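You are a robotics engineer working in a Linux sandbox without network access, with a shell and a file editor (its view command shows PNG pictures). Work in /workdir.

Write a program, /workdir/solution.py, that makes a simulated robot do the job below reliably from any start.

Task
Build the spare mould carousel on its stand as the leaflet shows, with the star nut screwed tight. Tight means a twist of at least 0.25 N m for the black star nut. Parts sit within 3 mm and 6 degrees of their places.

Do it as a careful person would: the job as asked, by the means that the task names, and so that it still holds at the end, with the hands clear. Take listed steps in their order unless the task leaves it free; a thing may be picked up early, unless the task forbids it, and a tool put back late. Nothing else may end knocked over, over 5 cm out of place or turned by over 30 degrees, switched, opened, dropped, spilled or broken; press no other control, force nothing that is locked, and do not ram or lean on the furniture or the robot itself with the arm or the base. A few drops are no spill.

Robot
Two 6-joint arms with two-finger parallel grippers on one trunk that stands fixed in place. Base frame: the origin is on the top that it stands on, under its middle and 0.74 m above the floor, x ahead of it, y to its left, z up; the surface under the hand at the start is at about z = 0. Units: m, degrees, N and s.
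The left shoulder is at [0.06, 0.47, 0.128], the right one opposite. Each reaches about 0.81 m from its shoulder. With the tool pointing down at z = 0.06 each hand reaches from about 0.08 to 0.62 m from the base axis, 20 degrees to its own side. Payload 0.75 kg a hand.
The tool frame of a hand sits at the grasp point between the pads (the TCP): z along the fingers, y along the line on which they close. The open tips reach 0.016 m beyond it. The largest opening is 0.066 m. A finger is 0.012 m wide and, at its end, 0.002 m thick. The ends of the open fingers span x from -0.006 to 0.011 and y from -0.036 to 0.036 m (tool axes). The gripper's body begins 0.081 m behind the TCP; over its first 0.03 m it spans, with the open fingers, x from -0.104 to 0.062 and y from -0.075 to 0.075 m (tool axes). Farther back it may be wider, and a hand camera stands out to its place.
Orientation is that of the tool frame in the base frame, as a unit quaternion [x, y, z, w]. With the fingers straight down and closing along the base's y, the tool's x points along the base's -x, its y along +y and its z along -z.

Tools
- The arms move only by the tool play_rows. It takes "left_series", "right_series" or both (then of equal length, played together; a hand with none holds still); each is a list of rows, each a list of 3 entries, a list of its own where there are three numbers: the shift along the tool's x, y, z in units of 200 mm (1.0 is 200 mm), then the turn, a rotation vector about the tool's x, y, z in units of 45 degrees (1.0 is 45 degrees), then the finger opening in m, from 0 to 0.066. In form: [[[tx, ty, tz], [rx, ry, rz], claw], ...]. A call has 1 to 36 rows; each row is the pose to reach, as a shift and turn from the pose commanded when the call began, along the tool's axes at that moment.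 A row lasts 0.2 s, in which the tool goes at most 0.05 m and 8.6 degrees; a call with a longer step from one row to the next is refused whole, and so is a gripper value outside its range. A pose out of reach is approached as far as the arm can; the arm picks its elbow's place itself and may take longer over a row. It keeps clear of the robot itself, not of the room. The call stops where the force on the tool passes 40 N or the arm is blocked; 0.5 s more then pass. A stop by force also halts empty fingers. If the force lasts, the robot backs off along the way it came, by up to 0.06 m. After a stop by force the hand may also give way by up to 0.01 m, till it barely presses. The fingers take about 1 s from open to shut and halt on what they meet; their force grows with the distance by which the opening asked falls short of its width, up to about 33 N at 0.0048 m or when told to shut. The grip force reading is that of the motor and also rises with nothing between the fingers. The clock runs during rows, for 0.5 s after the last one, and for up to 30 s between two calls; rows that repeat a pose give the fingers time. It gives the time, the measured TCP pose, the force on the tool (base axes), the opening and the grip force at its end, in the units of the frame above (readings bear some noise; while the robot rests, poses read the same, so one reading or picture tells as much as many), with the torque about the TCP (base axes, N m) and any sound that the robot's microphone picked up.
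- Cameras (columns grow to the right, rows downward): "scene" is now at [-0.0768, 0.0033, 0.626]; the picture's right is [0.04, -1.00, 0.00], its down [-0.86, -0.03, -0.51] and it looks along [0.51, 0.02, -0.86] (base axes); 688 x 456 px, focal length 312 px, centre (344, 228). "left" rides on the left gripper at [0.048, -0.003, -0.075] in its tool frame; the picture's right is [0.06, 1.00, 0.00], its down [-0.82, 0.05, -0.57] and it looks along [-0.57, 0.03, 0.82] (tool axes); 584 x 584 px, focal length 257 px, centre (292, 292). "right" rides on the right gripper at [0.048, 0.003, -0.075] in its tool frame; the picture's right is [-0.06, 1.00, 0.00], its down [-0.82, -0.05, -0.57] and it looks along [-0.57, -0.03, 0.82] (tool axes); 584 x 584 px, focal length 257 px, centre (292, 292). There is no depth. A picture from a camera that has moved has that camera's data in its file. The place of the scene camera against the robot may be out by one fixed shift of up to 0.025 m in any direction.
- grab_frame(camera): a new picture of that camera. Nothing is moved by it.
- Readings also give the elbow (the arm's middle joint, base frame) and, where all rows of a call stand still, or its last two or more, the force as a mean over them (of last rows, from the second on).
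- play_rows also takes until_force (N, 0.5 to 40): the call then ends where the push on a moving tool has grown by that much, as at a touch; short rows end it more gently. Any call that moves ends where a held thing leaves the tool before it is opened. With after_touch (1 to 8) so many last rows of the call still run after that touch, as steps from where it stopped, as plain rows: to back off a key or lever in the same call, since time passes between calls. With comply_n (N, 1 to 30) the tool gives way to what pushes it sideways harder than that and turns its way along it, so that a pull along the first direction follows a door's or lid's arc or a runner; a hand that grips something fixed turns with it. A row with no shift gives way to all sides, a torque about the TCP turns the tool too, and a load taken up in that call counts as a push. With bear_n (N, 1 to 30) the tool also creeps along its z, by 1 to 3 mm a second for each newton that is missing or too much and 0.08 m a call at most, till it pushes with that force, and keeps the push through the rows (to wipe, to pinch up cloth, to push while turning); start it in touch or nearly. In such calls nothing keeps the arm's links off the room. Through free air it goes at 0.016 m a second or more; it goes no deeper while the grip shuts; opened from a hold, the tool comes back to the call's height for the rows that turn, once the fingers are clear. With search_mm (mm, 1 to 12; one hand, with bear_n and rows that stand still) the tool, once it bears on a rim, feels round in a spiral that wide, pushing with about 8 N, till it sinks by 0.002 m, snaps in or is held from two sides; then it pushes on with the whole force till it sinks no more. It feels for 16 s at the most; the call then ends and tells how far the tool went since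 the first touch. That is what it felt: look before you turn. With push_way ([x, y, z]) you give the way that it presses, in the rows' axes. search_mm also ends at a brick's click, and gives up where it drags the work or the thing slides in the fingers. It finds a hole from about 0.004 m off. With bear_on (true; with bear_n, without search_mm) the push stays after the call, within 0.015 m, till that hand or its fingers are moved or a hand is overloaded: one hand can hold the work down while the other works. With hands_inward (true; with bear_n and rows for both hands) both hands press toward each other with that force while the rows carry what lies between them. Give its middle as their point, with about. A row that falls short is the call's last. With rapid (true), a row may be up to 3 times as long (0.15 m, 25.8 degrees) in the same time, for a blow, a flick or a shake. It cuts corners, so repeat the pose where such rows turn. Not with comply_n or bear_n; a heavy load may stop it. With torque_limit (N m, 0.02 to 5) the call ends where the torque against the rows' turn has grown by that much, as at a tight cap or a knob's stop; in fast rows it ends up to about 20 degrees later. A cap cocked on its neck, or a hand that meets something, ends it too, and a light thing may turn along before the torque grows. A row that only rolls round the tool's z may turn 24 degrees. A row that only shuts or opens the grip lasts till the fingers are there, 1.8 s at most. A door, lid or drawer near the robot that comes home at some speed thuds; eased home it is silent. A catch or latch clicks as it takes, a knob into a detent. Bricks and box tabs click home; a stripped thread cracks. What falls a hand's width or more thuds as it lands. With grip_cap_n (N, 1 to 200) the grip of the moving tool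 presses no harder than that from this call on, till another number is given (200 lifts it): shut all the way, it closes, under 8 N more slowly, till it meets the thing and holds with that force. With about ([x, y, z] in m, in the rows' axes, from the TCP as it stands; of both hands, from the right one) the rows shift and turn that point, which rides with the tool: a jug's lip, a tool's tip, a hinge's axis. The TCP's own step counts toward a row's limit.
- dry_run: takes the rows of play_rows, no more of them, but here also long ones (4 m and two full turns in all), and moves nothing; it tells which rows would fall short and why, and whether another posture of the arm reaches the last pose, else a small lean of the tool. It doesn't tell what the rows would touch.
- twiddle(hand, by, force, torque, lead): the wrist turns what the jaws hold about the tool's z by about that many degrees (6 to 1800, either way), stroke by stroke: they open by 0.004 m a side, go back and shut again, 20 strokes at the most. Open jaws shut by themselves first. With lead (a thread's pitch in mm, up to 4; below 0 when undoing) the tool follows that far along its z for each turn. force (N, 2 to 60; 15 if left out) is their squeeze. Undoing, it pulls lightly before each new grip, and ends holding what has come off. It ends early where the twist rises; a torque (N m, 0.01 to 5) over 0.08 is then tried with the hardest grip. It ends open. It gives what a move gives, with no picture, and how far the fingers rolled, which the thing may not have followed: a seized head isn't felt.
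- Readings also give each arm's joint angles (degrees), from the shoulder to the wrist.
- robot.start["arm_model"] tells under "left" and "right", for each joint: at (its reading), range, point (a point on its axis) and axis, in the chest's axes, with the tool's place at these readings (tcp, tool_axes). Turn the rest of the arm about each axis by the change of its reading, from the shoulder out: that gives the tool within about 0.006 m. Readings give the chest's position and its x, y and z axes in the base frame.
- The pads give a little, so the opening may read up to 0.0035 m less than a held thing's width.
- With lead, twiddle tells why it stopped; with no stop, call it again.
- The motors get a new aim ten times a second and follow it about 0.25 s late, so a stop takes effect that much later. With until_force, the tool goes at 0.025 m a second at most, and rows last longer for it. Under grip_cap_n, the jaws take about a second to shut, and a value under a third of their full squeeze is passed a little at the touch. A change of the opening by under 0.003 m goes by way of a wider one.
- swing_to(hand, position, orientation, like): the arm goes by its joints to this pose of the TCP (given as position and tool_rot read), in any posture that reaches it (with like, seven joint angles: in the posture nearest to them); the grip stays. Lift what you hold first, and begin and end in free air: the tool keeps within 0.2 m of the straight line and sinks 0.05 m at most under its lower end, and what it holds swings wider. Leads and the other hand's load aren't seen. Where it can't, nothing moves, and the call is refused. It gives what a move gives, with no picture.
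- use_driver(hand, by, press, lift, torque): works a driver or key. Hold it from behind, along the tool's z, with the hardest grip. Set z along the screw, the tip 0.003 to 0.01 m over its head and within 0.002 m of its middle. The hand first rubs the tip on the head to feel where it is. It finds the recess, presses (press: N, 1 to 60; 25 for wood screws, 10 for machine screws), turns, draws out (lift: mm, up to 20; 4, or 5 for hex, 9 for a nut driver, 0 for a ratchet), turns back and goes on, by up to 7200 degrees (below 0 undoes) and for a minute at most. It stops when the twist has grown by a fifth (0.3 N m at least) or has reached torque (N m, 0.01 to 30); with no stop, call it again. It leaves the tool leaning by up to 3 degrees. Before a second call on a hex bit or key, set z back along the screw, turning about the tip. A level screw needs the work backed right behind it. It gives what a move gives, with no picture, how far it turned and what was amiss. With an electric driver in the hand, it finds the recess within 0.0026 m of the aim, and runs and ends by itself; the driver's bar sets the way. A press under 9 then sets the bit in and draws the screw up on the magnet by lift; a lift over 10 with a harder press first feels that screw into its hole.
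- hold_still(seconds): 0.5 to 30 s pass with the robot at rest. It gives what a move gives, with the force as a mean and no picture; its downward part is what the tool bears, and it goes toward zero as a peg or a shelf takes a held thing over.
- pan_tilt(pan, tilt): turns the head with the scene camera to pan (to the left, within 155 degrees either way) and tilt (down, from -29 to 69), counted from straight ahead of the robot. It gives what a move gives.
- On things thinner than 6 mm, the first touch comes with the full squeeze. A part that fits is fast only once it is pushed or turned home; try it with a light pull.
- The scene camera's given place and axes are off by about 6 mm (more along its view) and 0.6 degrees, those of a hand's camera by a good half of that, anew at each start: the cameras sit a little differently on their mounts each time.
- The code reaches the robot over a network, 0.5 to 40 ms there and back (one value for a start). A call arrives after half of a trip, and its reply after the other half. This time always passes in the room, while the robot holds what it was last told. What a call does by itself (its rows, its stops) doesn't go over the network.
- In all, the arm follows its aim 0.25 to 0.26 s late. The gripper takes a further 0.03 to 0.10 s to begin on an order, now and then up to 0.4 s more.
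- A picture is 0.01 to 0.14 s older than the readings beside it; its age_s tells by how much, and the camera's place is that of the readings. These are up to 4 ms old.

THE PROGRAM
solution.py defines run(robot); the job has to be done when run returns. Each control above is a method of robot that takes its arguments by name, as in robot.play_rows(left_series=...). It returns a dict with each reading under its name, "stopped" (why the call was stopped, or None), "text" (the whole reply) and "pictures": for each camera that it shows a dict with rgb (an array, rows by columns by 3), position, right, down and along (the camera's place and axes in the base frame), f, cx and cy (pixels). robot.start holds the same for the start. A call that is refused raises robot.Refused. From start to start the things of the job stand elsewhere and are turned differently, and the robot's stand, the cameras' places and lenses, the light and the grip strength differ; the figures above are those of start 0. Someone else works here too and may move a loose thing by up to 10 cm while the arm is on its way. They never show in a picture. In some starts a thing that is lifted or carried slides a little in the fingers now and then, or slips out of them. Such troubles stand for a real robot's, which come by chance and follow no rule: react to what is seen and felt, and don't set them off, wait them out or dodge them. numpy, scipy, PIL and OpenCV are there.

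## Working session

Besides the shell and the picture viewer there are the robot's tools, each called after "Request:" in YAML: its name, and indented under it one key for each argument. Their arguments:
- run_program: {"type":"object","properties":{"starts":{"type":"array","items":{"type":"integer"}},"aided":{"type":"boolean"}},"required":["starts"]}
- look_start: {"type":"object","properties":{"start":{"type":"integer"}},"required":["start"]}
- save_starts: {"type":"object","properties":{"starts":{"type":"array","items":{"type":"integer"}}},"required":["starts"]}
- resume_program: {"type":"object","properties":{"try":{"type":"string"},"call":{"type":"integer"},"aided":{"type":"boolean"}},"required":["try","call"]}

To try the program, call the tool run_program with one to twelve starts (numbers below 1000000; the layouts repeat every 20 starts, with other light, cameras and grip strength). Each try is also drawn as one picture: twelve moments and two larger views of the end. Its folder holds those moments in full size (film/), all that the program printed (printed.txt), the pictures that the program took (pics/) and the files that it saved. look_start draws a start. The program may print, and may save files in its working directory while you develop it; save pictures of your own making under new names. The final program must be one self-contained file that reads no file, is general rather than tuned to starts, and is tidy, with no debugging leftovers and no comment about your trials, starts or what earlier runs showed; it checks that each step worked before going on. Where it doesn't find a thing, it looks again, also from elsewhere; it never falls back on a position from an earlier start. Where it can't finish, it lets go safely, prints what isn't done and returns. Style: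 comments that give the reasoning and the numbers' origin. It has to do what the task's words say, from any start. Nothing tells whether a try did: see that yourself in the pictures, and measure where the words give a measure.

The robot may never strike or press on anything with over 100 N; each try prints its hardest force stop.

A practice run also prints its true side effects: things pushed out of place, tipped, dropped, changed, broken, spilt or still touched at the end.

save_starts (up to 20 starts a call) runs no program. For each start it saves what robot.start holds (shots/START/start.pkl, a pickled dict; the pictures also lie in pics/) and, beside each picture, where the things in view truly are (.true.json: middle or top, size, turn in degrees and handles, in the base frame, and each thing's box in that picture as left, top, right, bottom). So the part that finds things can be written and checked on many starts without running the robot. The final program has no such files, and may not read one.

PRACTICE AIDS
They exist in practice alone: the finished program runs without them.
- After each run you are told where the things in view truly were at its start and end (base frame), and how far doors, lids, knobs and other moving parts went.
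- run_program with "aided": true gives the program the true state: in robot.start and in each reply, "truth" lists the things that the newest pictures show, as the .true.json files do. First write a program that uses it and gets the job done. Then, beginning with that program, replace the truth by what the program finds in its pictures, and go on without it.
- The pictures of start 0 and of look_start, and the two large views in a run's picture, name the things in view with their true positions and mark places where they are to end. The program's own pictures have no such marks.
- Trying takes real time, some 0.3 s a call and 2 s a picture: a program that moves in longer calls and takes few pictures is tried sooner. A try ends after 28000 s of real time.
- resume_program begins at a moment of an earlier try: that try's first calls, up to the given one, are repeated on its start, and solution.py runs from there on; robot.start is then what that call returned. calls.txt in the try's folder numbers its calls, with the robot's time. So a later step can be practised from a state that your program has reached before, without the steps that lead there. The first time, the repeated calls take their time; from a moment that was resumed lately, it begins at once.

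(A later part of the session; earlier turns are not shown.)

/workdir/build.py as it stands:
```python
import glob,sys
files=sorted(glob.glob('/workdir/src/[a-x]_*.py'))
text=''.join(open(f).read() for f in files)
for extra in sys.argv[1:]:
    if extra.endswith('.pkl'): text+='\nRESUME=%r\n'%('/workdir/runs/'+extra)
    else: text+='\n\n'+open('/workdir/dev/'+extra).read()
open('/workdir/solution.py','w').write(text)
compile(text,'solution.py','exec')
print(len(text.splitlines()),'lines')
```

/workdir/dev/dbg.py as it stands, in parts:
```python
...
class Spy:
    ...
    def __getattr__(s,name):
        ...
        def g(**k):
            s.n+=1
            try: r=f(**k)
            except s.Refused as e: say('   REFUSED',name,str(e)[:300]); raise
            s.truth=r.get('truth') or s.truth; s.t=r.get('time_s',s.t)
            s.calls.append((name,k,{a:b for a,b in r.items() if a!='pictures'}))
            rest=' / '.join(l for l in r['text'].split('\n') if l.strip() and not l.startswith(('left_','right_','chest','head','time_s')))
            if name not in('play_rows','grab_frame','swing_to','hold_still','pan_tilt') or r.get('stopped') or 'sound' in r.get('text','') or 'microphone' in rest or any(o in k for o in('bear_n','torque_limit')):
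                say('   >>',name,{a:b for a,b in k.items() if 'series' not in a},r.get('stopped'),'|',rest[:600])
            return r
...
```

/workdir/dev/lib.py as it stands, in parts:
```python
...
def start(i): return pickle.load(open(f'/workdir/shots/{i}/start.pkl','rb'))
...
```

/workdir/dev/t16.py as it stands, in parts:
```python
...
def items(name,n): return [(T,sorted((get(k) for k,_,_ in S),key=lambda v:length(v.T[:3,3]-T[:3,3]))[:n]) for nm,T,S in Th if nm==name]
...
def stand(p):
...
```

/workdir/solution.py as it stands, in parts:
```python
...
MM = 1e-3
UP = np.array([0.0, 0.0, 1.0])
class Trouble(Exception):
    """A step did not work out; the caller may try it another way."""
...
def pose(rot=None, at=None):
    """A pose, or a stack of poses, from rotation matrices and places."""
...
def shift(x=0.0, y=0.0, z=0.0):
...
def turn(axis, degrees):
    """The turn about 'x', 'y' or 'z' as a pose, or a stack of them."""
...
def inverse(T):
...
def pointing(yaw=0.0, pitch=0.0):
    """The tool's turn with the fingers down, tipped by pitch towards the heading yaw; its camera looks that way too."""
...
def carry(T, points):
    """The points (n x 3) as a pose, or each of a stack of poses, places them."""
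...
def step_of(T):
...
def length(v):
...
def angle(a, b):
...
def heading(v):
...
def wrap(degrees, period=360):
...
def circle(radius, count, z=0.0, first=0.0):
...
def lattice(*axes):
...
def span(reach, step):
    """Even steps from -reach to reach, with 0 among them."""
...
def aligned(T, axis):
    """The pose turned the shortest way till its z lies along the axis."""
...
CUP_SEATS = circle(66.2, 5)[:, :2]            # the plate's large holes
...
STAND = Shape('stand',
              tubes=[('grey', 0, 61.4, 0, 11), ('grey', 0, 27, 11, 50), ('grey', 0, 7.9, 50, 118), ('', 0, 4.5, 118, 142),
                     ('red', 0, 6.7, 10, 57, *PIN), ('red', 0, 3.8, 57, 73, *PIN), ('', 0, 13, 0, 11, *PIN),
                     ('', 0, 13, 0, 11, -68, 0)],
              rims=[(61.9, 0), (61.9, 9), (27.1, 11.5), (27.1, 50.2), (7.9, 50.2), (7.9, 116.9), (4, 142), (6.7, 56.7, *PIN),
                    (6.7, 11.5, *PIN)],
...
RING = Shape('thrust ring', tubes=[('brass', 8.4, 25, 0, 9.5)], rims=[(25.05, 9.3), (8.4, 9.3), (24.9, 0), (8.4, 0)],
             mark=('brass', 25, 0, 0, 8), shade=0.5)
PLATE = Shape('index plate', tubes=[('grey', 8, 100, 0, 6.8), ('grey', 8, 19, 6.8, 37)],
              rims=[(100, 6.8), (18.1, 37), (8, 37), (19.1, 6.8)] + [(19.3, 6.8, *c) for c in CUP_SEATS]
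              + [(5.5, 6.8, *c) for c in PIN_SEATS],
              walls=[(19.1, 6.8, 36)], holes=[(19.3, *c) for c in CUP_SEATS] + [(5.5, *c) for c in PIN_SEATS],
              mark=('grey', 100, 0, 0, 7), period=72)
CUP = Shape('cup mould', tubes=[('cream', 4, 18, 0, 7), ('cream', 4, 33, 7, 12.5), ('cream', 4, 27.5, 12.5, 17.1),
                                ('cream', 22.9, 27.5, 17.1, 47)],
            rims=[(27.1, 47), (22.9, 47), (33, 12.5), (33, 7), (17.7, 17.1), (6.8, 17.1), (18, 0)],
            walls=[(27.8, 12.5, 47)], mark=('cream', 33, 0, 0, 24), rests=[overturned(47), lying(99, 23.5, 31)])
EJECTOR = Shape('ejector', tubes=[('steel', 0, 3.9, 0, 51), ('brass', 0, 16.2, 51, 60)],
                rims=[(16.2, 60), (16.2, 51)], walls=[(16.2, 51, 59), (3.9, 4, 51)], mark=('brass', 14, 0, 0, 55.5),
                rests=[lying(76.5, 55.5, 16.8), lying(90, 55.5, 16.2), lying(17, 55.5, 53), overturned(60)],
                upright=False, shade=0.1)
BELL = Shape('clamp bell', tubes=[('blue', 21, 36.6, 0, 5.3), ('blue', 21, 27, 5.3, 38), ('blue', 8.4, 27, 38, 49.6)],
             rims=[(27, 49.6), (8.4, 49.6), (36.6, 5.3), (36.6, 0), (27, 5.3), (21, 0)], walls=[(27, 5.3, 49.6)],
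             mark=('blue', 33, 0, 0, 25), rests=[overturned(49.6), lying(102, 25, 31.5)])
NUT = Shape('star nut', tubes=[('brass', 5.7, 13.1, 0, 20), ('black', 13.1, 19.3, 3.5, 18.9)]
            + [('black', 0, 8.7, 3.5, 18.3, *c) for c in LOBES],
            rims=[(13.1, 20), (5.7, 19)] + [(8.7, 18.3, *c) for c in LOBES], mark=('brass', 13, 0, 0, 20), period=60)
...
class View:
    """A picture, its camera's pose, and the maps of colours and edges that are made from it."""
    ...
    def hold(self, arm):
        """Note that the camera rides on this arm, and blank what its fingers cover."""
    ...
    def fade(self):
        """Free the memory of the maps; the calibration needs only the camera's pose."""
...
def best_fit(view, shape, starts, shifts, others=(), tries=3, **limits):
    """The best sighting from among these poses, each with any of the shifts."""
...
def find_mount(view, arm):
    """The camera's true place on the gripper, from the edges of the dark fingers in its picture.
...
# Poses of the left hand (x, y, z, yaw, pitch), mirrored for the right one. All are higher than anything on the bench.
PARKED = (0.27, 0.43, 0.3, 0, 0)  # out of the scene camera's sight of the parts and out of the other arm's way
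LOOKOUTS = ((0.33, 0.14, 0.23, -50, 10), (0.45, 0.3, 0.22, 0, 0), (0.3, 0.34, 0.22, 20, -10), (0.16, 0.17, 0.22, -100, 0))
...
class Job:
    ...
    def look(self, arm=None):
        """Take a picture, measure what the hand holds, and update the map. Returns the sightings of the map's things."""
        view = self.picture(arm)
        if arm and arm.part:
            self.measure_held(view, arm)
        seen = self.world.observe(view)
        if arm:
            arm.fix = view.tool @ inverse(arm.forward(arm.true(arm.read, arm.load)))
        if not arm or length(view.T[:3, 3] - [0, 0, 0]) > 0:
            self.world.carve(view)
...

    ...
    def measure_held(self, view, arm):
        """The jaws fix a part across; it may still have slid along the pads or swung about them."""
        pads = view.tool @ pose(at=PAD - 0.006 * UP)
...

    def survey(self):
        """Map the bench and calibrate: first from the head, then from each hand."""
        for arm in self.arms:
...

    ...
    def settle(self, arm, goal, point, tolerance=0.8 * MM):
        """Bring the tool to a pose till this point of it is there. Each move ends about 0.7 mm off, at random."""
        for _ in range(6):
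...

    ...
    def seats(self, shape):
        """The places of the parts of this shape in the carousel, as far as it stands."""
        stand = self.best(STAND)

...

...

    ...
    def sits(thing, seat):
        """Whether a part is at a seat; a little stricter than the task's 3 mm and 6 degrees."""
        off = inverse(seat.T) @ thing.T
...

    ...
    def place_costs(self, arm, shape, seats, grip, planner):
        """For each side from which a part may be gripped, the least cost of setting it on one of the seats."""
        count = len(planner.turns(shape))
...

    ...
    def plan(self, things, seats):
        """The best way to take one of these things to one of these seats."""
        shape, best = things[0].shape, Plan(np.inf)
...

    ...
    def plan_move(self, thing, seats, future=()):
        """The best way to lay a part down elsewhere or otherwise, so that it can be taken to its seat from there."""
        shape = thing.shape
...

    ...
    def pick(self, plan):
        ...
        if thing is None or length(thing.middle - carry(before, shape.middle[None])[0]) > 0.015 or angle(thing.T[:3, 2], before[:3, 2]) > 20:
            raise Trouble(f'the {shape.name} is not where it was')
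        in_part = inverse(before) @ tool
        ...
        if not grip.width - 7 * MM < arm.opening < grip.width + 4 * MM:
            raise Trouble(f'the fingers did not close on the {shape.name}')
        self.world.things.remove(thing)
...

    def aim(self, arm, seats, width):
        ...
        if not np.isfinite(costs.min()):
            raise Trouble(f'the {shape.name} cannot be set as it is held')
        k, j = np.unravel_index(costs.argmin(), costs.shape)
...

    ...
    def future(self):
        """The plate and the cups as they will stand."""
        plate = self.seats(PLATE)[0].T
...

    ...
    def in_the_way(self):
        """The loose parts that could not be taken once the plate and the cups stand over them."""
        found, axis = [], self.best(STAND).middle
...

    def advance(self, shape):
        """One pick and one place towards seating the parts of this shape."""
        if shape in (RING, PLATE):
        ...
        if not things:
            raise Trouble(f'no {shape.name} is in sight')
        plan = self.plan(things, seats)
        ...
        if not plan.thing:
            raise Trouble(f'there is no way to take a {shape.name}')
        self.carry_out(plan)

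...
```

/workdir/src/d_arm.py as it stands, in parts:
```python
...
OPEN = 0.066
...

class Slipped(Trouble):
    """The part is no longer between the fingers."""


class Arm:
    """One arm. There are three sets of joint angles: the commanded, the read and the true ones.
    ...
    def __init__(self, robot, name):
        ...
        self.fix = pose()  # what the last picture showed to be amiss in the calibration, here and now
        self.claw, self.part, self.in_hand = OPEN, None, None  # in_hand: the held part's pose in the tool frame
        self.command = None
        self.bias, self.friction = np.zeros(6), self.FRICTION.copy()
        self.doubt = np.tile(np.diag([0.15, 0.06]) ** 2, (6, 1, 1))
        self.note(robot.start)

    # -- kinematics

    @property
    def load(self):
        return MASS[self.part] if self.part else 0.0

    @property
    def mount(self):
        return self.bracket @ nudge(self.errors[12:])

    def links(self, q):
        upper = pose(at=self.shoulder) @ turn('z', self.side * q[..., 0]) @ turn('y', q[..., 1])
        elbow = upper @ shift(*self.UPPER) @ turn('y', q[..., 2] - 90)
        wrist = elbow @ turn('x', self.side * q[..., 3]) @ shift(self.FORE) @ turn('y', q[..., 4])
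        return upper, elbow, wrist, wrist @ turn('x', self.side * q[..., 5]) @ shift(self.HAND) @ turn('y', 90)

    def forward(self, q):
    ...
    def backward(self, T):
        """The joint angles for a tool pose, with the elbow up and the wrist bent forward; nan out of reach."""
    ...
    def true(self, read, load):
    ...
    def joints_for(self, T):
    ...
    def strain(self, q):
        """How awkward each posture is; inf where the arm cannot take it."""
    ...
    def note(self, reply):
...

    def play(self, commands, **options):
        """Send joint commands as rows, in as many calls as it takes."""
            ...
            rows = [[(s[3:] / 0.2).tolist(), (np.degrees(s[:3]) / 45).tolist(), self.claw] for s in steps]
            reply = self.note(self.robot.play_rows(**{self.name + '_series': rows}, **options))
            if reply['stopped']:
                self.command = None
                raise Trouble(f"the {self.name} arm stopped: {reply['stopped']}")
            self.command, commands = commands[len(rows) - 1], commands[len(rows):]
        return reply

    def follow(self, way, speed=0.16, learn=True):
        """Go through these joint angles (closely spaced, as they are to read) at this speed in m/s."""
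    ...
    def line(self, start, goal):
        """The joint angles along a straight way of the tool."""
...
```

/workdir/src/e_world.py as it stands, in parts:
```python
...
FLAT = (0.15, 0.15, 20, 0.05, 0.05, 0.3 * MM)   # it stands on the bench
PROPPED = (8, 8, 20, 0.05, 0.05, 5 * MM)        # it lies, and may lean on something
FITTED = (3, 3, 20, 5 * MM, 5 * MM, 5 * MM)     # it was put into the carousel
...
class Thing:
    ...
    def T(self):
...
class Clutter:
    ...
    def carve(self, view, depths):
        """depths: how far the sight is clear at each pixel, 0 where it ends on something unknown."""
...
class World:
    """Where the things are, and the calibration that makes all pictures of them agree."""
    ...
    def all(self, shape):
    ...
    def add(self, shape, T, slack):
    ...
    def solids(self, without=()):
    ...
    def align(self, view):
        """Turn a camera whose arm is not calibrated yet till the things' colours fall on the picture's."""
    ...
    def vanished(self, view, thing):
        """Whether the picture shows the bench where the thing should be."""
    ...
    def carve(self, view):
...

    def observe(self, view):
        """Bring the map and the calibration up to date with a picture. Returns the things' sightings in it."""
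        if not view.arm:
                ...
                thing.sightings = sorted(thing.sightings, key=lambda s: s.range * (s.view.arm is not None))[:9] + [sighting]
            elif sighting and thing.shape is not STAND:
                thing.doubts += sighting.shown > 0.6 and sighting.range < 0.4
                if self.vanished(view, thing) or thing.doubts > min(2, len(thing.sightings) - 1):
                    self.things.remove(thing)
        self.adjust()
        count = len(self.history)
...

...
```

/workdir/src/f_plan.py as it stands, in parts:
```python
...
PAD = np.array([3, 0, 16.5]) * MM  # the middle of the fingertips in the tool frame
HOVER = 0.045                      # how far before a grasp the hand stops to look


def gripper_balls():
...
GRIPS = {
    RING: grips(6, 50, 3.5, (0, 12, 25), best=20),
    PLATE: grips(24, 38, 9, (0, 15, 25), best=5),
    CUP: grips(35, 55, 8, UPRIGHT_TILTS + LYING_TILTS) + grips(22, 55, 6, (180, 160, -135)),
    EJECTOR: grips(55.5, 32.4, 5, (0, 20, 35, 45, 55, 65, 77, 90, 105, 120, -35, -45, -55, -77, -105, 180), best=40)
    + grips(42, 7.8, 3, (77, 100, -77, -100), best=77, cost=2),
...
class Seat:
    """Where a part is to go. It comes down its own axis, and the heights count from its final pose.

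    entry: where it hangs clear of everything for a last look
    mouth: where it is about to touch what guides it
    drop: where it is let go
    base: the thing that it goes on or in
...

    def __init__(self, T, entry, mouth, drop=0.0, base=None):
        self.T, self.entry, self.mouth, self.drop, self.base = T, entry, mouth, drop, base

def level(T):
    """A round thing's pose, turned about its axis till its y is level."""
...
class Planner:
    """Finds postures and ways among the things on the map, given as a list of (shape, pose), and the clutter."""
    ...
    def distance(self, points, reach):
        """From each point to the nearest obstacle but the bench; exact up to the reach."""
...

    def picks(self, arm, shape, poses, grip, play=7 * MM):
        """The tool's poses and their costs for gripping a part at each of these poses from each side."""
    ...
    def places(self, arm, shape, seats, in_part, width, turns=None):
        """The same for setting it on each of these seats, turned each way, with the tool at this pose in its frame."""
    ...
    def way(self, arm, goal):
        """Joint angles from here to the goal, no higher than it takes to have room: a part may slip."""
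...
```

```bash
cd /workdir; python3 - <<'EOF'
p='/workdir/src/d_arm.py'; s=open(p).read()
s=s.replace('''class Slipped(Trouble):
    """The part is no longer between the fingers."""


''','')
s=s.replace("""        self.claw, self.part, self.in_hand = OPEN, None, None  # in_hand: the held part's pose in the tool frame
""","""        self.claw = OPEN
        self.part = self.in_hand = self.width = None  # what it holds: the shape, its pose in the tool frame, its width
""")
s=s.replace("""            reply = self.note(self.robot.play_rows(**{self.name + '_series': rows}, **options))
            if reply['stopped']:
                self.command = None
                raise Trouble(f"the {self.name} arm stopped: {reply['stopped']}")
            self.command, commands = commands[len(rows) - 1], commands[len(rows):]
        return reply
""","""            self.command = None
            reply = self.rows(rows)
            self.command, commands = commands[len(rows) - 1], commands[len(rows):]
        return reply

    def rows(self, rows, **options):
        reply = self.note(self.robot.play_rows(**{self.name + '_series': rows}, **options))
        if self.part and self.opening < self.width - 6 * MM:
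            lost, self.part = self.part, None
            raise Trouble(f'the {lost.name} has slipped out of the fingers')
        if reply['stopped']:
            raise Trouble(f"the {self.name} arm stopped: {reply['stopped']}")
        return reply

    def withdraw(self, way):
        \"\"\"Shift the tool by this much (base axes) from wherever it is commanded to be.\"\"\"
        shares = np.r_[0, 0, np.linspace(0, 1, 2 + int(length(way) / 0.012))]  # the fingers move first
        self.command = None
        self.rows([[(share * way @ self.tool[:3, :3] / 0.2).tolist(), [0, 0, 0], self.claw] for share in shares])
""")
s=s.replace("def play(self, commands, **options):","def play(self, commands):")
open(p,'w').write(s)

p='/workdir/src/f_plan.py'; s=open(p).read()
s=s.replace('''    mouth: where it is about to touch what guides it
''','''    gates: where it meets a rim on which it may catch, highest first
''').replace('''    def __init__(self, T, entry, mouth, drop=0.0, base=None):
        self.T, self.entry, self.mouth, self.drop, self.base = T, entry, mouth, drop, base''','''    def __init__(self, T, entry, gates=(), drop=0.0, base=None):
        self.T, self.entry, self.gates, self.drop, self.base = T, entry, gates, drop, base''')
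open(p,'w').write(s)

p='/workdir/src/e_world.py'; s=open(p).read()
s=s.replace('''    def observe(self, view):
        """Bring the map and the calibration up to date with a picture. Returns the things' sightings in it."""''','''    def observe(self, view, wanted=None):
        """Bring the map and the calibration up to date with a picture. Returns the things' sightings in it.

        wanted: a thing that has to show in this picture, if it is still there
        """''')
s=s.replace("""            elif sighting and thing.shape is not STAND:
                thing.doubts += sighting.shown > 0.6 and sighting.range < 0.4
                if self.vanished(view, thing) or thing.doubts > min(2, len(thing.sightings) - 1):
                    self.things.remove(thing)
""","""            elif thing is wanted:
                self.things.remove(thing)
            elif sighting and thing.shape is not STAND:
                thing.doubts += sighting.shown > 0.6 and sighting.range < 0.4
                if self.vanished(view, thing) or thing.doubts > np.clip(len(thing.sightings) - 1, 0, 2):
                    self.things.remove(thing)
""")
open(p,'w').write(s)
EOF
cat > src/g_job.py <<'EOF'


# ---------------------------------------------------------------------------------------------------------------------
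# The job
# ---------------------------------------------------------------------------------------------------------------------

ORDER = (RING, PLATE, CUP, EJECTOR, BELL, NUT)
# Poses of the left hand (x, y, z, yaw, pitch), mirrored for the right one. All are higher than anything on the bench.
PARKED = (0.27, 0.43, 0.3, 0, 0)  # out of the scene camera's sight of the parts and out of the other arm's way
LOOKOUTS = ((0.33, 0.14, 0.23, -50, 10), (0.45, 0.3, 0.22, 0, 0), (0.3, 0.34, 0.22, 20, -10), (0.16, 0.17, 0.22, -100, 0))


def stance(arm, x, y, z, yaw, pitch):
    return shift(x, -arm.side * y, z) @ pointing(-arm.side * yaw, pitch)


def seats_on(shape, T, base):
    """The seats of a shape on what carries it: the plate for the cups, a cup for an ejector, else the stand."""
    if shape is CUP:  # its spigot is 7 mm long, the plate 6.8 mm thick
        return [Seat(T @ shift(x * MM, y * MM, -0.2 * MM), 0.02, [7 * MM], base=base) for x, y in CUP_SEATS]
    if shape is EJECTOR:
        # The fingers do not fit into the cup, so it slides down the last 38 mm, led by 13 mm of its stem in the hole.
        return [Seat(T @ shift(z=(17.1 - 51) * MM), 0.089, [51 * MM], 38 * MM, base)]
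    # Heights (mm) over the bench: of the seat, and of the part's foot where it meets the post's shoulder (118), the
    # pin (73), the cups' rims (107) or the thread (142). The bell's bore begins 38 mm over its foot.
    z, *gates = {RING: (50.2, 118), PLATE: (60.2, 118, 73), BELL: (72.6, 107, 118 - 38), NUT: (122.2, 142)}[shape]
    return [Seat(T @ shift(z=z * MM), STAND.height + (8 - z) * MM, [(g - z) * MM for g in gates], base=base)]


class Plan:
    def __init__(self, cost, thing=None, arm=None, grip=None, tool=None, play=None, seats=None):
        self.cost, self.thing, self.arm, self.grip, self.tool, self.play, self.seats = cost, thing, arm, grip, tool, play, seats


class Job:
    def __init__(self, robot):
        self.robot = robot
        self.arms = [Arm(robot, 'left'), Arm(robot, 'right')]
        self.world = World(self.arms)
        self.out = None    # the arm that is over the bench
        self.failed = []   # the tool's poses of grasps that came to nothing
        self.missing = 0   # how many things the last search left unfound
        self.tight = False
        self.mats = {}     # the mat's colour in each camera
        for name, picture in robot.start['pictures'].items():
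            view = View(picture)
            self.mats[name] = view.bench
            for arm in self.arms:
                if arm.name == name:
                    arm.bracket, _ = find_mount(view, arm)

    def say(self, *words):
        pass

    def noted(self, view, seen):
        pass

    def checkpoint(self, tag=''):
        pass

    # -- looking

    def picture(self, arm=None):
        name = arm.name if arm else 'scene'
        view = View(self.robot.grab_frame(camera=name)['pictures'][name], self.mats[name])
        if arm:
            view.hold(arm)
        return view

    def look(self, arm=None, wanted=None):
        """Take a picture, measure what the hand holds, and update the map. Returns the sightings of the map's things."""
        view = self.picture(arm)
        if arm and arm.part:
            self.measure_held(view, arm)
        seen = self.world.observe(view, wanted)
        if arm:
            arm.fix = view.tool @ inverse(arm.forward(arm.true(arm.read, arm.load)))
        self.world.carve(view)
        self.noted(view, seen)
        view.fade()
        return seen

    def measure_held(self, view, arm):
        """The jaws fix a part across; it may still have slid along the pads or swung about them."""
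        pads = view.tool @ pose(at=PAD - 0.006 * UP)
        part = inverse(pads) @ view.tool @ arm.in_hand
        fits = []
        for swing, slide in ((5, 0.004), (40, 0.014)):
            starts = pads @ turn('y', span(swing, 5)) @ part
            shifts = lattice(span(slide, 0.001 + slide / 14), [0], span(slide, 0.001 + slide / 14)) @ pads[:3, :3].T
            fits.append(best_fit(view, arm.part, starts, shifts, slack=(3, 10, 5, 0.01, 0.002, 0.01), about=pads, reaches=(8, 5, 3, 2, 2)))
            if fits[-1] and fits[-1].edges > 0.7:
                break
        sighting = max(filter(None, fits), key=lambda s: s.merit, default=None)
        self.say('held', len(fits), sighting and (round(sighting.edges, 2), round(sighting.colours, 2), step_of(inverse(arm.in_hand) @ inverse(view.tool) @ sighting.T) * K))
        arm.measured = sighting is not None and sighting.edges > 0.5  # in the fingers' shadow, colours tell little
        if arm.measured:
            arm.in_hand = inverse(view.tool) @ sighting.T
            view.held = [(arm.part, sighting.T)]

    def survey(self):
        """Map the bench and calibrate: first from the head, then from each hand."""
        for arm in self.arms:
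            arm.follow(np.linspace(arm.read, arm.joints_for(stance(arm, *PARKED)), 30)[1:])
        self.robot.pan_tilt(pan=0, tilt=60)
        views = [self.picture()]
        self.noted(views[0], self.world.observe(views[0]))
        for arm in self.arms:
            for k, lookout in enumerate(LOOKOUTS):
                arm.follow(np.linspace(arm.read, arm.joints_for(stance(arm, *lookout)), 30)[1:])
                views.append(self.picture(arm))
                if k < 2 and self.world.things:
                    self.world.align(views[-1])
                self.noted(views[-1], self.world.observe(views[-1]))
            arm.follow(np.linspace(arm.read, arm.joints_for(stance(arm, *PARKED)), 30)[1:])
        for view in views:
            self.world.carve(view)
            view.fade()

    def overlook(self, point, height, pitch=-15, yaws=np.arange(0, 360, 20), away=0.0):
        """Look at a point from this height, and from this far away on the level, with whichever arm does it best."""
        tools = pose(at=point * [1, 1, 0] + height * UP) @ turn('z', yaws) @ shift(-away) @ pointing(0, pitch)
        tools = tools @ inverse(pose(at=self.arms[0].mount[:3, 3]))
        cramped = np.where(self.planner().room(tools, OPEN) < 1, np.inf, 0)
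        costs = np.array([arm.strain(arm.backward(tools)) + cramped + 0.3 * (arm is not self.out) for arm in self.arms])
        if np.isfinite(costs.min()):
            k, j = np.unravel_index(costs.argmin(), costs.shape)
            self.arms[k].claw = OPEN
            self.travel(self.arms[k], tools[j])
            self.look(self.arms[k])

    def lost(self):
        return sum(max(0, count - len(self.world.all(shape))) for shape, count in World.KIT.items())

    def search(self):
        """Look for what is not on the map: where the hand is, from the head, then from all over the bench."""
        self.say('SEARCH', [(s.name, len(self.world.all(s))) for s, n in World.KIT.items() if len(self.world.all(s)) < n])
        if self.out:
            self.overlook(self.out.tool[:3, 3], 0.28)
        if self.lost():
            self.park()
            self.look()
        for point in lattice([0.15, 0.33, 0.5], [0, -0.2, 0.2, -0.4, 0.4], [0]):
            if self.lost():
                self.overlook(point, 0.28)
        self.missing = self.lost()

    # -- moving

    def planner(self, *without):
        return Planner(self.world, self.world.solids(without))

    def park(self):
        if self.out:
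            self.travel(self.out, stance(self.out, *PARKED))
            self.out = None

    def travel(self, arm, goal):
        if self.out is not arm:
            self.park()
        self.out = arm
        arm.fix = pose()
        arm.follow(self.planner().way(arm, goal))

    def settle(self, arm, goal, point, tolerance=0.8 * MM):
        """Bring the tool to a pose till this point of it is there. Each move ends about 0.7 mm off, at random."""
        for _ in range(6):
            miss = (carry(arm.tool, point[None]) - carry(goal, point[None]))[0]
            if length(miss * [1, 1, 0.5]) < tolerance and length(step_of(inverse(goal) @ arm.tool)[:3]) < np.radians(1):
                break
            arm.follow(arm.line(arm.tool, goal), speed=0.06)
            tolerance *= 1.1

    # -- what is where

    def best(self, shape):
        return max(self.world.all(shape), key=lambda t: sum(s.merit / s.range for s in t.sightings), default=None)

    def seats(self, shape):
        """The places of the parts of this shape in the carousel, as far as it stands."""
        bases = self.seated(PLATE) if shape is CUP else self.seated(CUP) if shape is EJECTOR else [self.best(STAND)]
        return [seat for base in bases for seat in seats_on(shape, base.T, base)]

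    @staticmethod
    def sits(thing, seat):
        """Whether a part is at a seat; a little stricter than the task's 3 mm and 6 degrees."""
        off = inverse(seat.T) @ thing.T
        turned = thing.shape is PLATE and abs(wrap(heading(off[:3, 0]), 72)) > 3
        return length(carry(off, thing.shape.middle[None])[0] - thing.shape.middle) < 2.7 * MM and angle(off[:3, 2], UP) < 5 and not turned

    def seated(self, shape):
        seats = self.seats(shape)
        return [t for t in self.world.all(shape) if any(self.sits(t, s) for s in seats)]

    def vacant(self, shape):
        return [s for s in self.seats(shape) if not any(self.sits(t, s) for t in self.world.all(shape))]

    def loose(self, shape):
        seated = self.seated(shape)
        return [t for t in self.world.all(shape) if t not in seated]

    # -- plans

    def place_costs(self, arm, shape, seats, grip, planner):
        """For each side from which a part may be gripped, the least cost of setting it on one of the seats."""
        count = len(planner.turns(shape))
        if grip.width < 0.01 and seats[0].base or shape is NUT and seats[0].base and grip.tilt:
            return np.full(count, np.inf)
        costs = planner.places(arm, shape, seats, grip.pose, grip.width, turn('z', np.arange(0, 360, 6 if shape is PLATE else 15)))[1].min(0)
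        if shape is PLATE and seats[0].base:  # only five of its turns fit the pin
            return np.tile(costs.reshape(5, -1).min(0), 5)
        return np.full(count, costs.min())

    def picks(self, arm, thing, grip, play):
        """The best pose of the tool for each side, and its cost; what has failed before is tried last."""
        rest = thing.T if thing.shape.period else level(thing.T)
        tools, costs = (a[0] for a in self.planner(thing).picks(arm, thing.shape, rest[None], grip, play))
        for tool in self.failed:
            gap = step_of(inverse(tool) @ tools)
            costs += 3 * ((length(gap[:, 3:]) < 0.02) & (length(gap[:, :3]) < 0.6))
        return tools, costs + 1.5 * (play < PLAYS[0])

    def plan(self, things, seats):
        """The best way to take one of these things to one of these seats."""
        shape, best = things[0].shape, Plan(np.inf)
        for arm in self.arms:
            for grip in GRIPS[shape]:
                onward = self.place_costs(arm, shape, seats, grip, self.planner(*things[:len(things) == 1]))
                if not np.isfinite(onward).any():
                    continue
                for thing in things:
                    for play in PLAYS:
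                        tools, costs = self.picks(arm, thing, grip, play)
                        costs = costs + onward + 0.3 * (arm is not self.out) + 2 * (len(thing.sightings) < 2)
                        if costs.min() < best.cost:
                            best = Plan(costs.min(), thing, arm, grip, tools[costs.argmin()], play, seats)
        return best

    def stops(self, shape, near, without=()):
        """Seats on open places of the bench, away from the carousel, in each way that the part may be laid."""
        points = lattice(np.arange(0.08, 0.56, 0.02), np.arange(-0.4, 0.41, 0.02), [0.02])
        points = points[length((points - self.best(STAND).middle)[:, :2]) > 0.19]
        room = self.planner(*without).distance(points, 0.1) - shape.reach
        merit = np.where(room > 0.012, np.minimum(room, 0.05) - 0.03 * length(points - near), -np.inf)
        rests = np.vstack([shape.rests[0][::3 if shape is EJECTOR else 99]]
                          + [r[::3] for r in shape.rests[1:] if shape is not EJECTOR and len(r) > 1])
        stops = []
        for _ in range(10):
            if np.isfinite(merit.max()):
                spot = points[merit.argmax()]
                stops += [Seat(pose(at=(spot - carry(r, shape.middle[None])[0]) * [1, 1, 0]) @ r, 0.03, drop=0.5 * MM) for r in rests]
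                merit[length(points - spot) < 0.09] = -np.inf
        if not stops:
            raise Trouble(f'there is no room for the {shape.name}')
        return stops

    def plan_move(self, thing, seats, future=()):
        """The best way to lay a part down elsewhere or otherwise, so that it can be taken to its seat from there."""
        shape = thing.shape
        stops = self.stops(shape, thing.middle, [thing])
        poses = np.array([s.T for s in stops])
        now, later = self.planner(thing), Planner(self.world, self.world.solids([thing]) + list(future))
        onward = 12 + 10 * (poses[:, 2, 2] < 0.9)  # if it cannot go on from there, upright is nearer to it than lying
        best = Plan(np.inf)
        for arm in self.arms:
            for grip in GRIPS[shape]:
                final = self.place_costs(arm, shape, seats, grip, later).min()
                if np.isfinite(final):
                    onward = np.minimum(onward, final + later.picks(arm, shape, poses, grip)[1].min(1))
        for arm in self.arms:
            for grip in GRIPS[shape]:
                for play in PLAYS:
                    tools, costs = self.picks(arm, thing, grip, play)
                    if costs.min() + onward.min() < best.cost:
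                        total = costs.min() + onward + now.places(arm, shape, stops, grip.pose, grip.width)[1].min(1)
                        total += length(poses[:, :3, 3] - thing.middle)
                        if total.min() < best.cost:
                            best = Plan(total.min(), thing, arm, grip, tools[costs.argmin()], play, [stops[total.argmin()]])
        return best

    # -- handling

    def pick(self, plan):
        arm, shape, grip = plan.arm, plan.thing.shape, plan.grip
        claw, before = min(OPEN, grip.width + 2 * plan.play), plan.thing.T
        arm.claw = claw
        self.travel(arm, plan.tool @ shift(z=-HOVER))
        seen = self.look(arm, plan.thing)
        # The map may have a new entry for it, if it has been moved.
        middle = carry(before, shape.middle[None])[0]
        thing = min((t for t in seen if t.shape is shape), key=lambda t: length(t.middle - middle), default=None)
        if thing is None or length(thing.middle - middle) > 0.015 or angle(thing.T[:3, 2], before[:3, 2]) > 20:
            raise Trouble(f'the {shape.name} is not where it was')
        now = pose(aligned(before, thing.T[:3, 2])[:3, :3], thing.T[:3, 3])
        if shape.period:
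            now = now @ turn('z', wrap(heading((inverse(now) @ thing.T)[:3, 0]), shape.period))
        in_part = inverse(before) @ plan.tool
        tool = now @ in_part
        room = self.planner(thing).room(tool @ shift(z=-np.array([0, HOVER / 3])), claw).min()
        self.say('pick', shape.name, 'moved', (tool[:3, 3] - plan.tool[:3, 3]) * 1e3, 'room', room)
        if room < -0.1:
            raise Trouble(f'there is no room at the {shape.name}')
        self.settle(arm, tool @ shift(z=-0.8 * HOVER), PAD, 1.5 * MM)
        arm.follow(arm.line(arm.tool, tool), speed=0.06)
        self.settle(arm, tool, PAD, 1.2 * MM)
        self.say('at', (carry(arm.tool, PAD[None]) - carry(tool, PAD[None]))[0] * 1e3)
        arm.grip(0)
        self.say('grip', arm.opening)
        if abs(arm.opening - grip.width) > 5 * MM:
            arm.grip(claw)
            arm.follow(arm.line(arm.tool, tool @ shift(z=-HOVER)), speed=0.06, learn=False)
            self.look(arm, thing)
            raise Trouble(f'the fingers did not close on the {shape.name}')
        self.world.things.remove(thing)
        arm.part, arm.width, arm.in_hand = shape, arm.opening, inverse(arm.tool) @ now
        arm.in_hand[1, 3] -= carry(arm.in_hand, (in_part @ pose(at=PAD))[None, :3, 3] * UP)[0, 1]  # the jaws centre it
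        arm.follow(arm.line(arm.tool, shift(z=0.04) @ arm.tool), speed=0.08, learn=False)

    def aim(self, arm, seats):
        """The seat that the arm can best go to as it holds the part now, and the part's turn on it."""
        shape = arm.part
        turns = turn('z', np.arange(0, 360, 72 if shape is PLATE and seats[0].base else 7.5))
        tools, costs = self.planner().places(arm, shape, seats, inverse(arm.in_hand), arm.width, turns)
        costs += np.nan_to_num(length(arm.backward(tools) - arm.read)) / 400
        if not np.isfinite(costs.min()):
            raise Trouble(f'the {shape.name} cannot be set as it is held')
        k, j = np.unravel_index(costs.argmin(), costs.shape)
        return seats[k], turns[j]

    def place(self, arm, seats):
        """Carry the held part to one of the seats, put it in and let go."""
        shape = arm.part
        for _ in range(3):
            seat, spin = self.aim(arm, seats)
            held = arm.in_hand
            self.travel(arm, shift(z=seat.entry) @ seat.T @ spin @ inverse(held))
            self.look(arm)
            slid = step_of(inverse(held) @ arm.in_hand)
            if length(slid[3:]) < 5 * MM and length(slid[:3]) < np.radians(8):
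                break
        if seat.base and not arm.measured:
            raise Trouble(f'the {shape.name} does not show clearly in the fingers')

        def goal():
            """The seat as the map has it now."""
            fresh = seats_on(shape, seat.base.T, seat.base) if seat.base else [seat]
            return min(fresh, key=lambda s: length(s.T[:3, 3] - seat.T[:3, 3])).T @ spin

        def tool(height, aside=pose()):
            return shift(z=height) @ goal() @ aside @ inverse(arm.in_hand)

        def sinks(height, aside=pose()):
            """Go down, and tell how far over the seat the part has got."""
            arm.follow(arm.line(arm.tool, tool(height, aside)), speed=0.04, learn=False)
            off = (arm.tool @ arm.in_hand)[:3, 3] - goal()[:3, 3]
            self.say('sinks', height * 1e3, off * 1e3)
            return off[2]

        self.settle(arm, tool(seat.entry), arm.in_hand[:3, 3], 2 * MM)
        if shape is NUT and seat.base:
            self.settle(arm, tool(seat.gates[0] + 3 * MM), arm.in_hand[:3, 3])
            self.checkpoint('mouth')
            return self.screw(arm, goal())
        # The arm gives 1 mm for each newton, so going 8 mm past a rim presses gently, and the lag tells a catch.
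        height = seat.entry
        for k, gate in enumerate(seat.gates):
            asides = [pose()] * 2 + ([turn('z', a) for a in (1.5, -1.5, 3, -3)] if shape is PLATE and k else list(pose(at=circle(1.3 * MM, 5))))
            for attempt, aside in enumerate(asides):
                if attempt or not k:
                    self.settle(arm, tool(gate + 3 * MM, aside), arm.in_hand[:3, 3], (0.8 + 2 * k) * MM)
                if attempt:
                    self.look(arm)
                    self.settle(arm, tool(gate + 3 * MM, aside), arm.in_hand[:3, 3], (0.8 + 2 * k) * MM)
                height = sinks(max(gate - 9 * MM, seat.drop - MM), aside)
                if height < max(gate - 5.5 * MM, seat.drop + 3 * MM):
                    break
            else:
                arm.follow(arm.line(arm.tool, tool(seat.entry)), speed=0.06, learn=False)
                raise Trouble(f'the {shape.name} does not go in')
        if height > seat.drop + 2 * MM:
            sinks(seat.drop - MM)
        self.release(arm, goal(), FITTED if seat.base else FLAT if seat.T[2, 2] > 0.9 else PROPPED, max(0.05, seat.entry - seat.drop))

    def release(self, arm, T, slack, rise):
        thing = self.world.add(arm.part, T, slack)
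        arm.part = None
        arm.grip(min(OPEN, arm.width + 8 * MM))
        arm.follow(arm.line(arm.tool, shift(z=rise) @ arm.tool), speed=0.08)
        seen = self.look(arm)
        self.say('placed', thing in seen, step_of(inverse(T) @ thing.T) * K)

    def screw(self, arm, goal):
        def report():
            self.say('nut', ((arm.tool @ held)[:3, 3] - goal[:3, 3]) * 1e3, arm.opening)
        held = arm.in_hand
        arm.command = None
        arm.rows([[[0, 0, 0], [0, 0, 0], 0]] * 8, bear_n=5)
        report()
        arm.part = None
        for by in (360, 720, 1800, 1800, 1800):
            reply = arm.note(self.robot.twiddle(hand=arm.name, by=by, force=15, torque=0.5, lead=1.5))
            report()
            self.picture(arm)
            if reply['stopped']:
                break
        arm.claw = OPEN
        arm.withdraw(0.05 * UP)
        thing = self.world.add(NUT, goal, FITTED)
        self.tight = True
        self.look(arm)

    def carry_out(self, plan):
        self.say('PLAN', plan.thing.shape.name, plan.thing.middle, plan.arm.name, 'tilt', plan.grip.tilt, 'cost', plan.cost, 'final' if plan.seats[0].base else plan.seats[0].T[:3, 3])
        self.failed.append(plan.tool)
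        self.pick(plan)
        self.place(plan.arm, plan.seats)
        self.failed.pop()

    def future(self):
        """The plate and the cups as they will stand."""
        plate = self.seats(PLATE)[0].T
        return [(PLATE, plate)] + [(CUP, s.T) for s in seats_on(CUP, plate, None)]

    def future_seats(self, shape):
        plate, *cups = (T for _, T in self.future())
        bases = [plate @ shift(z=CUP.height)] if shape is CUP else cups if shape is EJECTOR else [self.best(STAND).T]
        return [seat for T in bases for seat in seats_on(shape, T, self.best(STAND))]

    def in_the_way(self):
        """The loose parts that could not be taken once the plate and the cups stand over them."""
        found, axis = [], self.best(STAND).middle
        for thing in [t for shape in ORDER[2:] for t in self.world.all(shape)]:
            gap = length((carry(thing.T, thing.shape.hull) - axis)[:, :2]).min() - PLATE.radius
            if gap < 0.1:
                later = Planner(self.world, self.world.solids([thing]) + self.future())
                rest = thing.T if thing.shape.period else level(thing.T)
                cost = min(later.picks(arm, thing.shape, rest[None], grip)[1].min() for arm in self.arms for grip in GRIPS[thing.shape])
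                if gap < 0.005 or cost > 3.5:
                    found.append(thing)
        return found

    def advance(self, shape):
        """One pick and one place towards seating the parts of this shape."""
        if shape in (RING, PLATE):
            for thing in self.in_the_way():
                plan = self.plan_move(thing, self.future_seats(thing.shape), self.future())
                if plan.thing:
                    return self.carry_out(plan)
        things, seats = self.loose(shape), self.vacant(shape)
        if not things:
            self.missing = 0
            raise Trouble(f'no {shape.name} is in sight')
        plan = self.plan(things, seats)
        if plan.cost > 7:
            plan = min([plan] + [self.plan_move(t, seats) for t in things], key=lambda p: p.cost + 3 * (p is not plan))
        if not plan.thing:
            raise Trouble(f'there is no way to take a {shape.name}')
        self.carry_out(plan)

    def inspect(self, things):
        """Look down on parts that were let go where the hand's camera could not see them."""
        self.overlook(self.best(STAND).middle, 0.28)
        for thing in things:
            if not thing.sightings and thing in self.world.things:
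                self.overlook(thing.middle, 0.26)
            if not thing.sightings and thing in self.world.things:
                self.world.things.remove(thing)

    def step(self):
        """Do the next thing that is to be done. False if there is none."""
        self.checkpoint()
        arm = self.out
        if arm and arm.part:
            self.place(arm, self.stops(arm.part, arm.tool[:3, 3]))
            return True
        if self.lost() > self.missing:
            self.search()
        self.missing = min(self.missing, self.lost())
        for shape in ORDER:
            if self.vacant(shape):
                self.advance(shape)
                return True
            unseen = [t for t in self.seated(shape) if not t.sightings]
            if unseen:
                self.inspect(unseen)
                return True
        return False

    def recover(self):
        """After a stop the hand may be in touch with something, and its command is unknown."""
        arm = self.out
        if arm and arm.command is None:
            if not arm.part:
                arm.claw = min(OPEN, arm.opening + 8 * MM)
            arm.withdraw(0.04 * UP)

    def build(self):
        self.survey()
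        self.work()

    def work(self):
        troubles = 0
        while troubles < 6:
            try:
                self.recover()
                if not self.step():
                    break
            except (Trouble, self.robot.Refused) as trouble:
                self.say('TROUBLE', trouble)
                troubles += 1
        self.recover()
        self.park()


def run(robot):
    Job(robot).build()
EOF
python3 - <<'EOF'
p='/workdir/src/f_plan.py'; s=open(p).read()
s=s.replace("HOVER = 0.045                      # how far before a grasp the hand stops to look\n","HOVER = 0.045                      # how far before a grasp the hand stops to look\nPLAYS = (7 * MM, 3.5 * MM)         # the gap between each open finger and the part: as a rule, and in tight places\n")
s=s.replace("def picks(self, arm, shape, poses, grip, play=7 * MM):","def picks(self, arm, shape, poses, grip, play=PLAYS[0]):")
open(p,'w').write(s)
p='/workdir/src/d_arm.py'; s=open(p).read()
s=s.replace("        self.command = None\n        self.bias,","        self.measured = False  # whether the last picture showed that pose\n        self.command = None\n        self.bias,")
open(p,'w').write(s)
EOF
python3 build.py dbg.py; python3 -m pyflakes solution.py 2>/dev/null | head; cat dev/t19.py
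```

```text
1872 lines
from t12 import *
import lib
lib.K=np.r_[[57.3]*3,[1e3]*3]
def make_job(i):
    w,V=run_survey(i)
    for v in V: w.carve(v)
    j=Job.__new__(Job); j.world=w; j.arms=w.arms; j.out=None; return j
def show(p): 
    if not p.thing: print('none'); return
    print(p.thing.shape.name,p.thing.middle,p.arm.name,'tilt',p.grip.tilt,'play',p.play,'cost %.1f'%p.cost,'q',p.arm.backward(p.tool).round(),'final' if p.seats[0].base else (p.seats[0].T[:3,3],p.seats[0].T[:3,2]))
def apply(j,p):
    j.world.things.remove(p.thing); p.arm.part=p.thing.shape; p.arm.in_hand=inverse(p.tool)@p.thing.T; p.arm.read=p.arm.backward(shift(z=.04)@p.tool); p.arm.opening=p.grip.width
    seat,goal=j.aim(p.arm,p.seats,p.grip.width); j.planner().way(p.arm,shift(z=seat.entry)@goal@inverse(p.arm.in_hand)); p.arm.part=None
    t=j.world.add(p.thing.shape,goal,FLAT); t.sightings=p.thing.sightings
for i in map(int,sys.argv[1:]):
    j=make_job(i); t=time.time()
    def co(p): show(p); apply(j,p)
    j.carry_out=co
    try:
      for shape in ORDER:
        for _ in range(12):
            if not j.vacant(shape): break
            j.advance(shape)
    except Trouble as e: print('TROUBLE',e)
    print(i,'time',time.time()-t)
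```

Request:
run_program:
  starts: [20,21,22]
  aided: true

```text
start 20: the program ran to its end; ended at 831 s after 321 calls; force stops 0; side effects: none; picture: runs/012_start20/film.png
truly, at the start (base frame, m): brass thrust ring middle [0.493, 0.387, 0.005], turned -124.0 degrees; index plate middle [0.172, 0.246, 0.019], turned 10.0 degrees; nylon cup mould middle [0.415, -0.02, 0.024], turned -173.0 degrees; brass ejector middle [0.109, 0.003, 0.011], turned 154.0 degrees; nylon cup mould middle [0.197, -0.148, 0.024], turned -14.0 degrees; brass ejector middle [0.582, -0.287, 0.011], turned -127.0 degrees; nylon cup mould middle [0.317, -0.121, 0.024], turned -174.0 degrees; brass ejector middle [0.112, -0.179, 0.011], turned -26.0 degrees; nylon cup mould middle [0.301, -0.214, 0.024], turned 164.0 degrees; brass ejector middle [0.489, -0.252, 0.011], turned -92.0 degrees; nylon cup mould middle [0.194, 0.016, 0.024], turned 98.0 degrees; brass ejector middle [0.15, -0.276, 0.011], turned 138.0 degrees; blue clamp bell middle [0.433, -0.167, 0.025], turned 120.0 degrees; black star nut middle [0.383, 0.156, 0.01], turned -58.0 degrees; carousel leaflet middle [0.615, 0.04, 0.133], turned -91.0 degrees; guide pillar middle [0.42, 0.455, 0.066], turned -90.0 degrees
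truly, at the end (base frame, m): index plate middle [0.32, 0.05, 0.079], turned -18.0 degrees; nylon cup mould middle [0.341, -0.013, 0.084], turned -137.0 degrees; brass ejector middle [0.267, 0.012, 0.057], turned 77.0 degrees; nylon cup mould middle [0.267, 0.012, 0.084], turned 20.0 degrees; brass ejector middle [0.341, -0.013, 0.057], turned -103.0 degrees; nylon cup mould middle [0.341, 0.113, 0.084], turned -120.0 degrees; brass ejector middle [0.268, 0.09, 0.057], turned 85.0 degrees; nylon cup mould middle [0.267, 0.089, 0.084], turned 146.0 degrees; brass ejector middle [0.341, 0.113, 0.057], turned 148.0 degrees; nylon cup mould middle [0.386, 0.05, 0.084], turned -83.0 degrees; brass ejector middle [0.386, 0.05, 0.057], turned 136.0 degrees; blue clamp bell middle [0.433, -0.167, 0.025], turned 120.0 degrees; black star nut middle [0.357, 0.299, 0.01], turned -45.0 degrees; guide pillar middle [0.42, 0.455, 0.066], turned -90.0 degrees; guide pillar middle [0.42, 0.505, 0.066], turned -90.0 degrees; brass guide bush middle [0.337, 0.47, 0.013], turned -90.0 degrees

start 21: the program ran to its end; ended at 1418 s after 524 calls; force stops 0; side effects: none; picture: runs/012_start21/film.png
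truly, at the start (base frame, m): brass thrust ring middle [0.588, 0.39, 0.005], turned 96.0 degrees; index plate middle [0.18, 0.209, 0.019], turned 112.0 degrees; nylon cup mould middle [0.462, -0.157, 0.024], turned -124.0 degrees; brass ejector middle [0.317, -0.026, 0.016], turned -2.0 degrees; nylon cup mould middle [0.492, -0.38, 0.024], turned 151.0 degrees; brass ejector middle [0.167, -0.29, 0.011], turned -163.0 degrees; nylon cup mould middle [0.102, 0.02, 0.024], turned -14.0 degrees; brass ejector middle [0.253, -0.099, 0.011], turned -165.0 degrees; nylon cup mould middle [0.143, -0.143, 0.024], turned -160.0 degrees; brass ejector middle [0.296, -0.37, 0.011], turned 10.0 degrees; nylon cup mould middle [0.273, -0.214, 0.024], turned -156.0 degrees; brass ejector middle [0.38, -0.034, 0.011], turned 28.0 degrees; blue clamp bell middle [0.556, -0.27, 0.025], turned -24.0 degrees; black star nut middle [0.426, 0.154, 0.01], turned 28.0 degrees; carousel leaflet middle [0.622, 0.054, 0.133], turned -90.0 degrees
truly, at the end (base frame, m): index plate middle [0.32, 0.05, 0.079], turned 126.0 degrees; nylon cup mould middle [0.34, -0.013, 0.084], turned -99.0 degrees; brass ejector middle [0.266, 0.011, 0.057], turned 95.0 degrees; nylon cup mould middle [0.267, 0.011, 0.084], turned -116.0 degrees; brass ejector middle [0.267, 0.089, 0.057], turned 149.0 degrees; nylon cup mould middle [0.266, 0.089, 0.084], turned 81.0 degrees; brass ejector middle [0.386, 0.05, 0.057], turned -175.0 degrees; nylon cup mould middle [0.341, 0.113, 0.084], turned -126.0 degrees; brass ejector middle [0.34, -0.013, 0.057], turned 142.0 degrees; nylon cup mould middle [0.386, 0.05, 0.084], turned 158.0 degrees; brass ejector middle [0.341, 0.114, 0.057], turned 159.0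 degrees; blue clamp bell middle [0.556, -0.27, 0.025], turned -24.0 degrees; black star nut middle [0.426, 0.154, 0.01], turned 28.0 degrees; guide pillar middle [0.42, 0.455, 0.066], turned -90.0 degrees; guide pillar middle [0.42, 0.505, 0.066], turned -90.0 degrees; brass guide bush middle [0.337, 0.47, 0.013], turned -90.0 degrees

start 22: the program ran to its end; ended at 1053 s after 377 calls; force stops 0; side effects: none; picture: runs/012_start22/film.png
truly, at the start (base frame, m): brass thrust ring middle [0.599, 0.329, 0.005], turned 153.0 degrees; index plate middle [0.267, 0.283, 0.019], turned 72.0 degrees; nylon cup mould middle [0.436, -0.079, 0.024], turned 53.0 degrees; brass ejector middle [0.126, -0.318, 0.011], turned 153.0 degrees; nylon cup mould middle [0.076, -0.138, 0.024], turned -2.0 degrees; brass ejector middle [0.363, -0.344, 0.011], turned -7.0 degrees; nylon cup mould middle [0.125, -0.012, 0.024], turned -71.0 degrees; brass ejector middle [0.391, -0.181, 0.011], turned 153.0 degrees; nylon cup mould middle [0.435, 0.043, 0.024], turned -118.0 degrees; brass ejector middle [0.54, -0.321, 0.011], turned -91.0 degrees; nylon cup mould middle [0.221, 0.098, 0.024], turned -95.0 degrees; brass ejector middle [0.595, -0.256, 0.011], turned 58.0 degrees; blue clamp bell middle [0.236, -0.11, 0.025], turned 6.0 degrees; black star nut middle [0.434, 0.183, 0.01], turned -86.0 degrees; carousel leaflet middle [0.614, 0.05, 0.133], turned -90.0 degrees; guide pillar middle [0.42, 0.455, 0.066], turned -90.0 degrees
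truly, at the end (base frame, m): index plate middle [0.32, 0.05, 0.079], turned 54.0 degrees; nylon cup mould middle [0.386, 0.049, 0.084], turned 84.0 degrees; brass ejector middle [0.341, 0.113, 0.057], turned 116.0 degrees; nylon cup mould middle [0.341, 0.113, 0.084], turned -16.0 degrees; brass ejector middle [0.386, 0.049, 0.057], turned 71.0 degrees; nylon cup mould middle [0.267, 0.09, 0.084], turned -33.0 degrees; brass ejector middle [0.34, -0.013, 0.057], turned -155.0 degrees; nylon cup mould middle [0.267, 0.011, 0.084], turned -125.0 degrees; brass ejector middle [0.267, 0.011, 0.057], turned -155.0 degrees; nylon cup mould middle [0.34, -0.012, 0.084], turned -73.0 degrees; brass ejector middle [0.267, 0.09, 0.057], turned 167.0 degrees; blue clamp bell middle [0.236, -0.11, 0.025], turned 6.0 degrees; black star nut middle [0.434, 0.183, 0.01], turned -86.0 degrees; guide pillar middle [0.42, 0.455, 0.066], turned -90.0 degrees; guide pillar middle [0.42, 0.505, 0.066], turned -90.0 degrees; brass guide bush middle [0.337, 0.47, 0.013], turned -90.0 degrees
```

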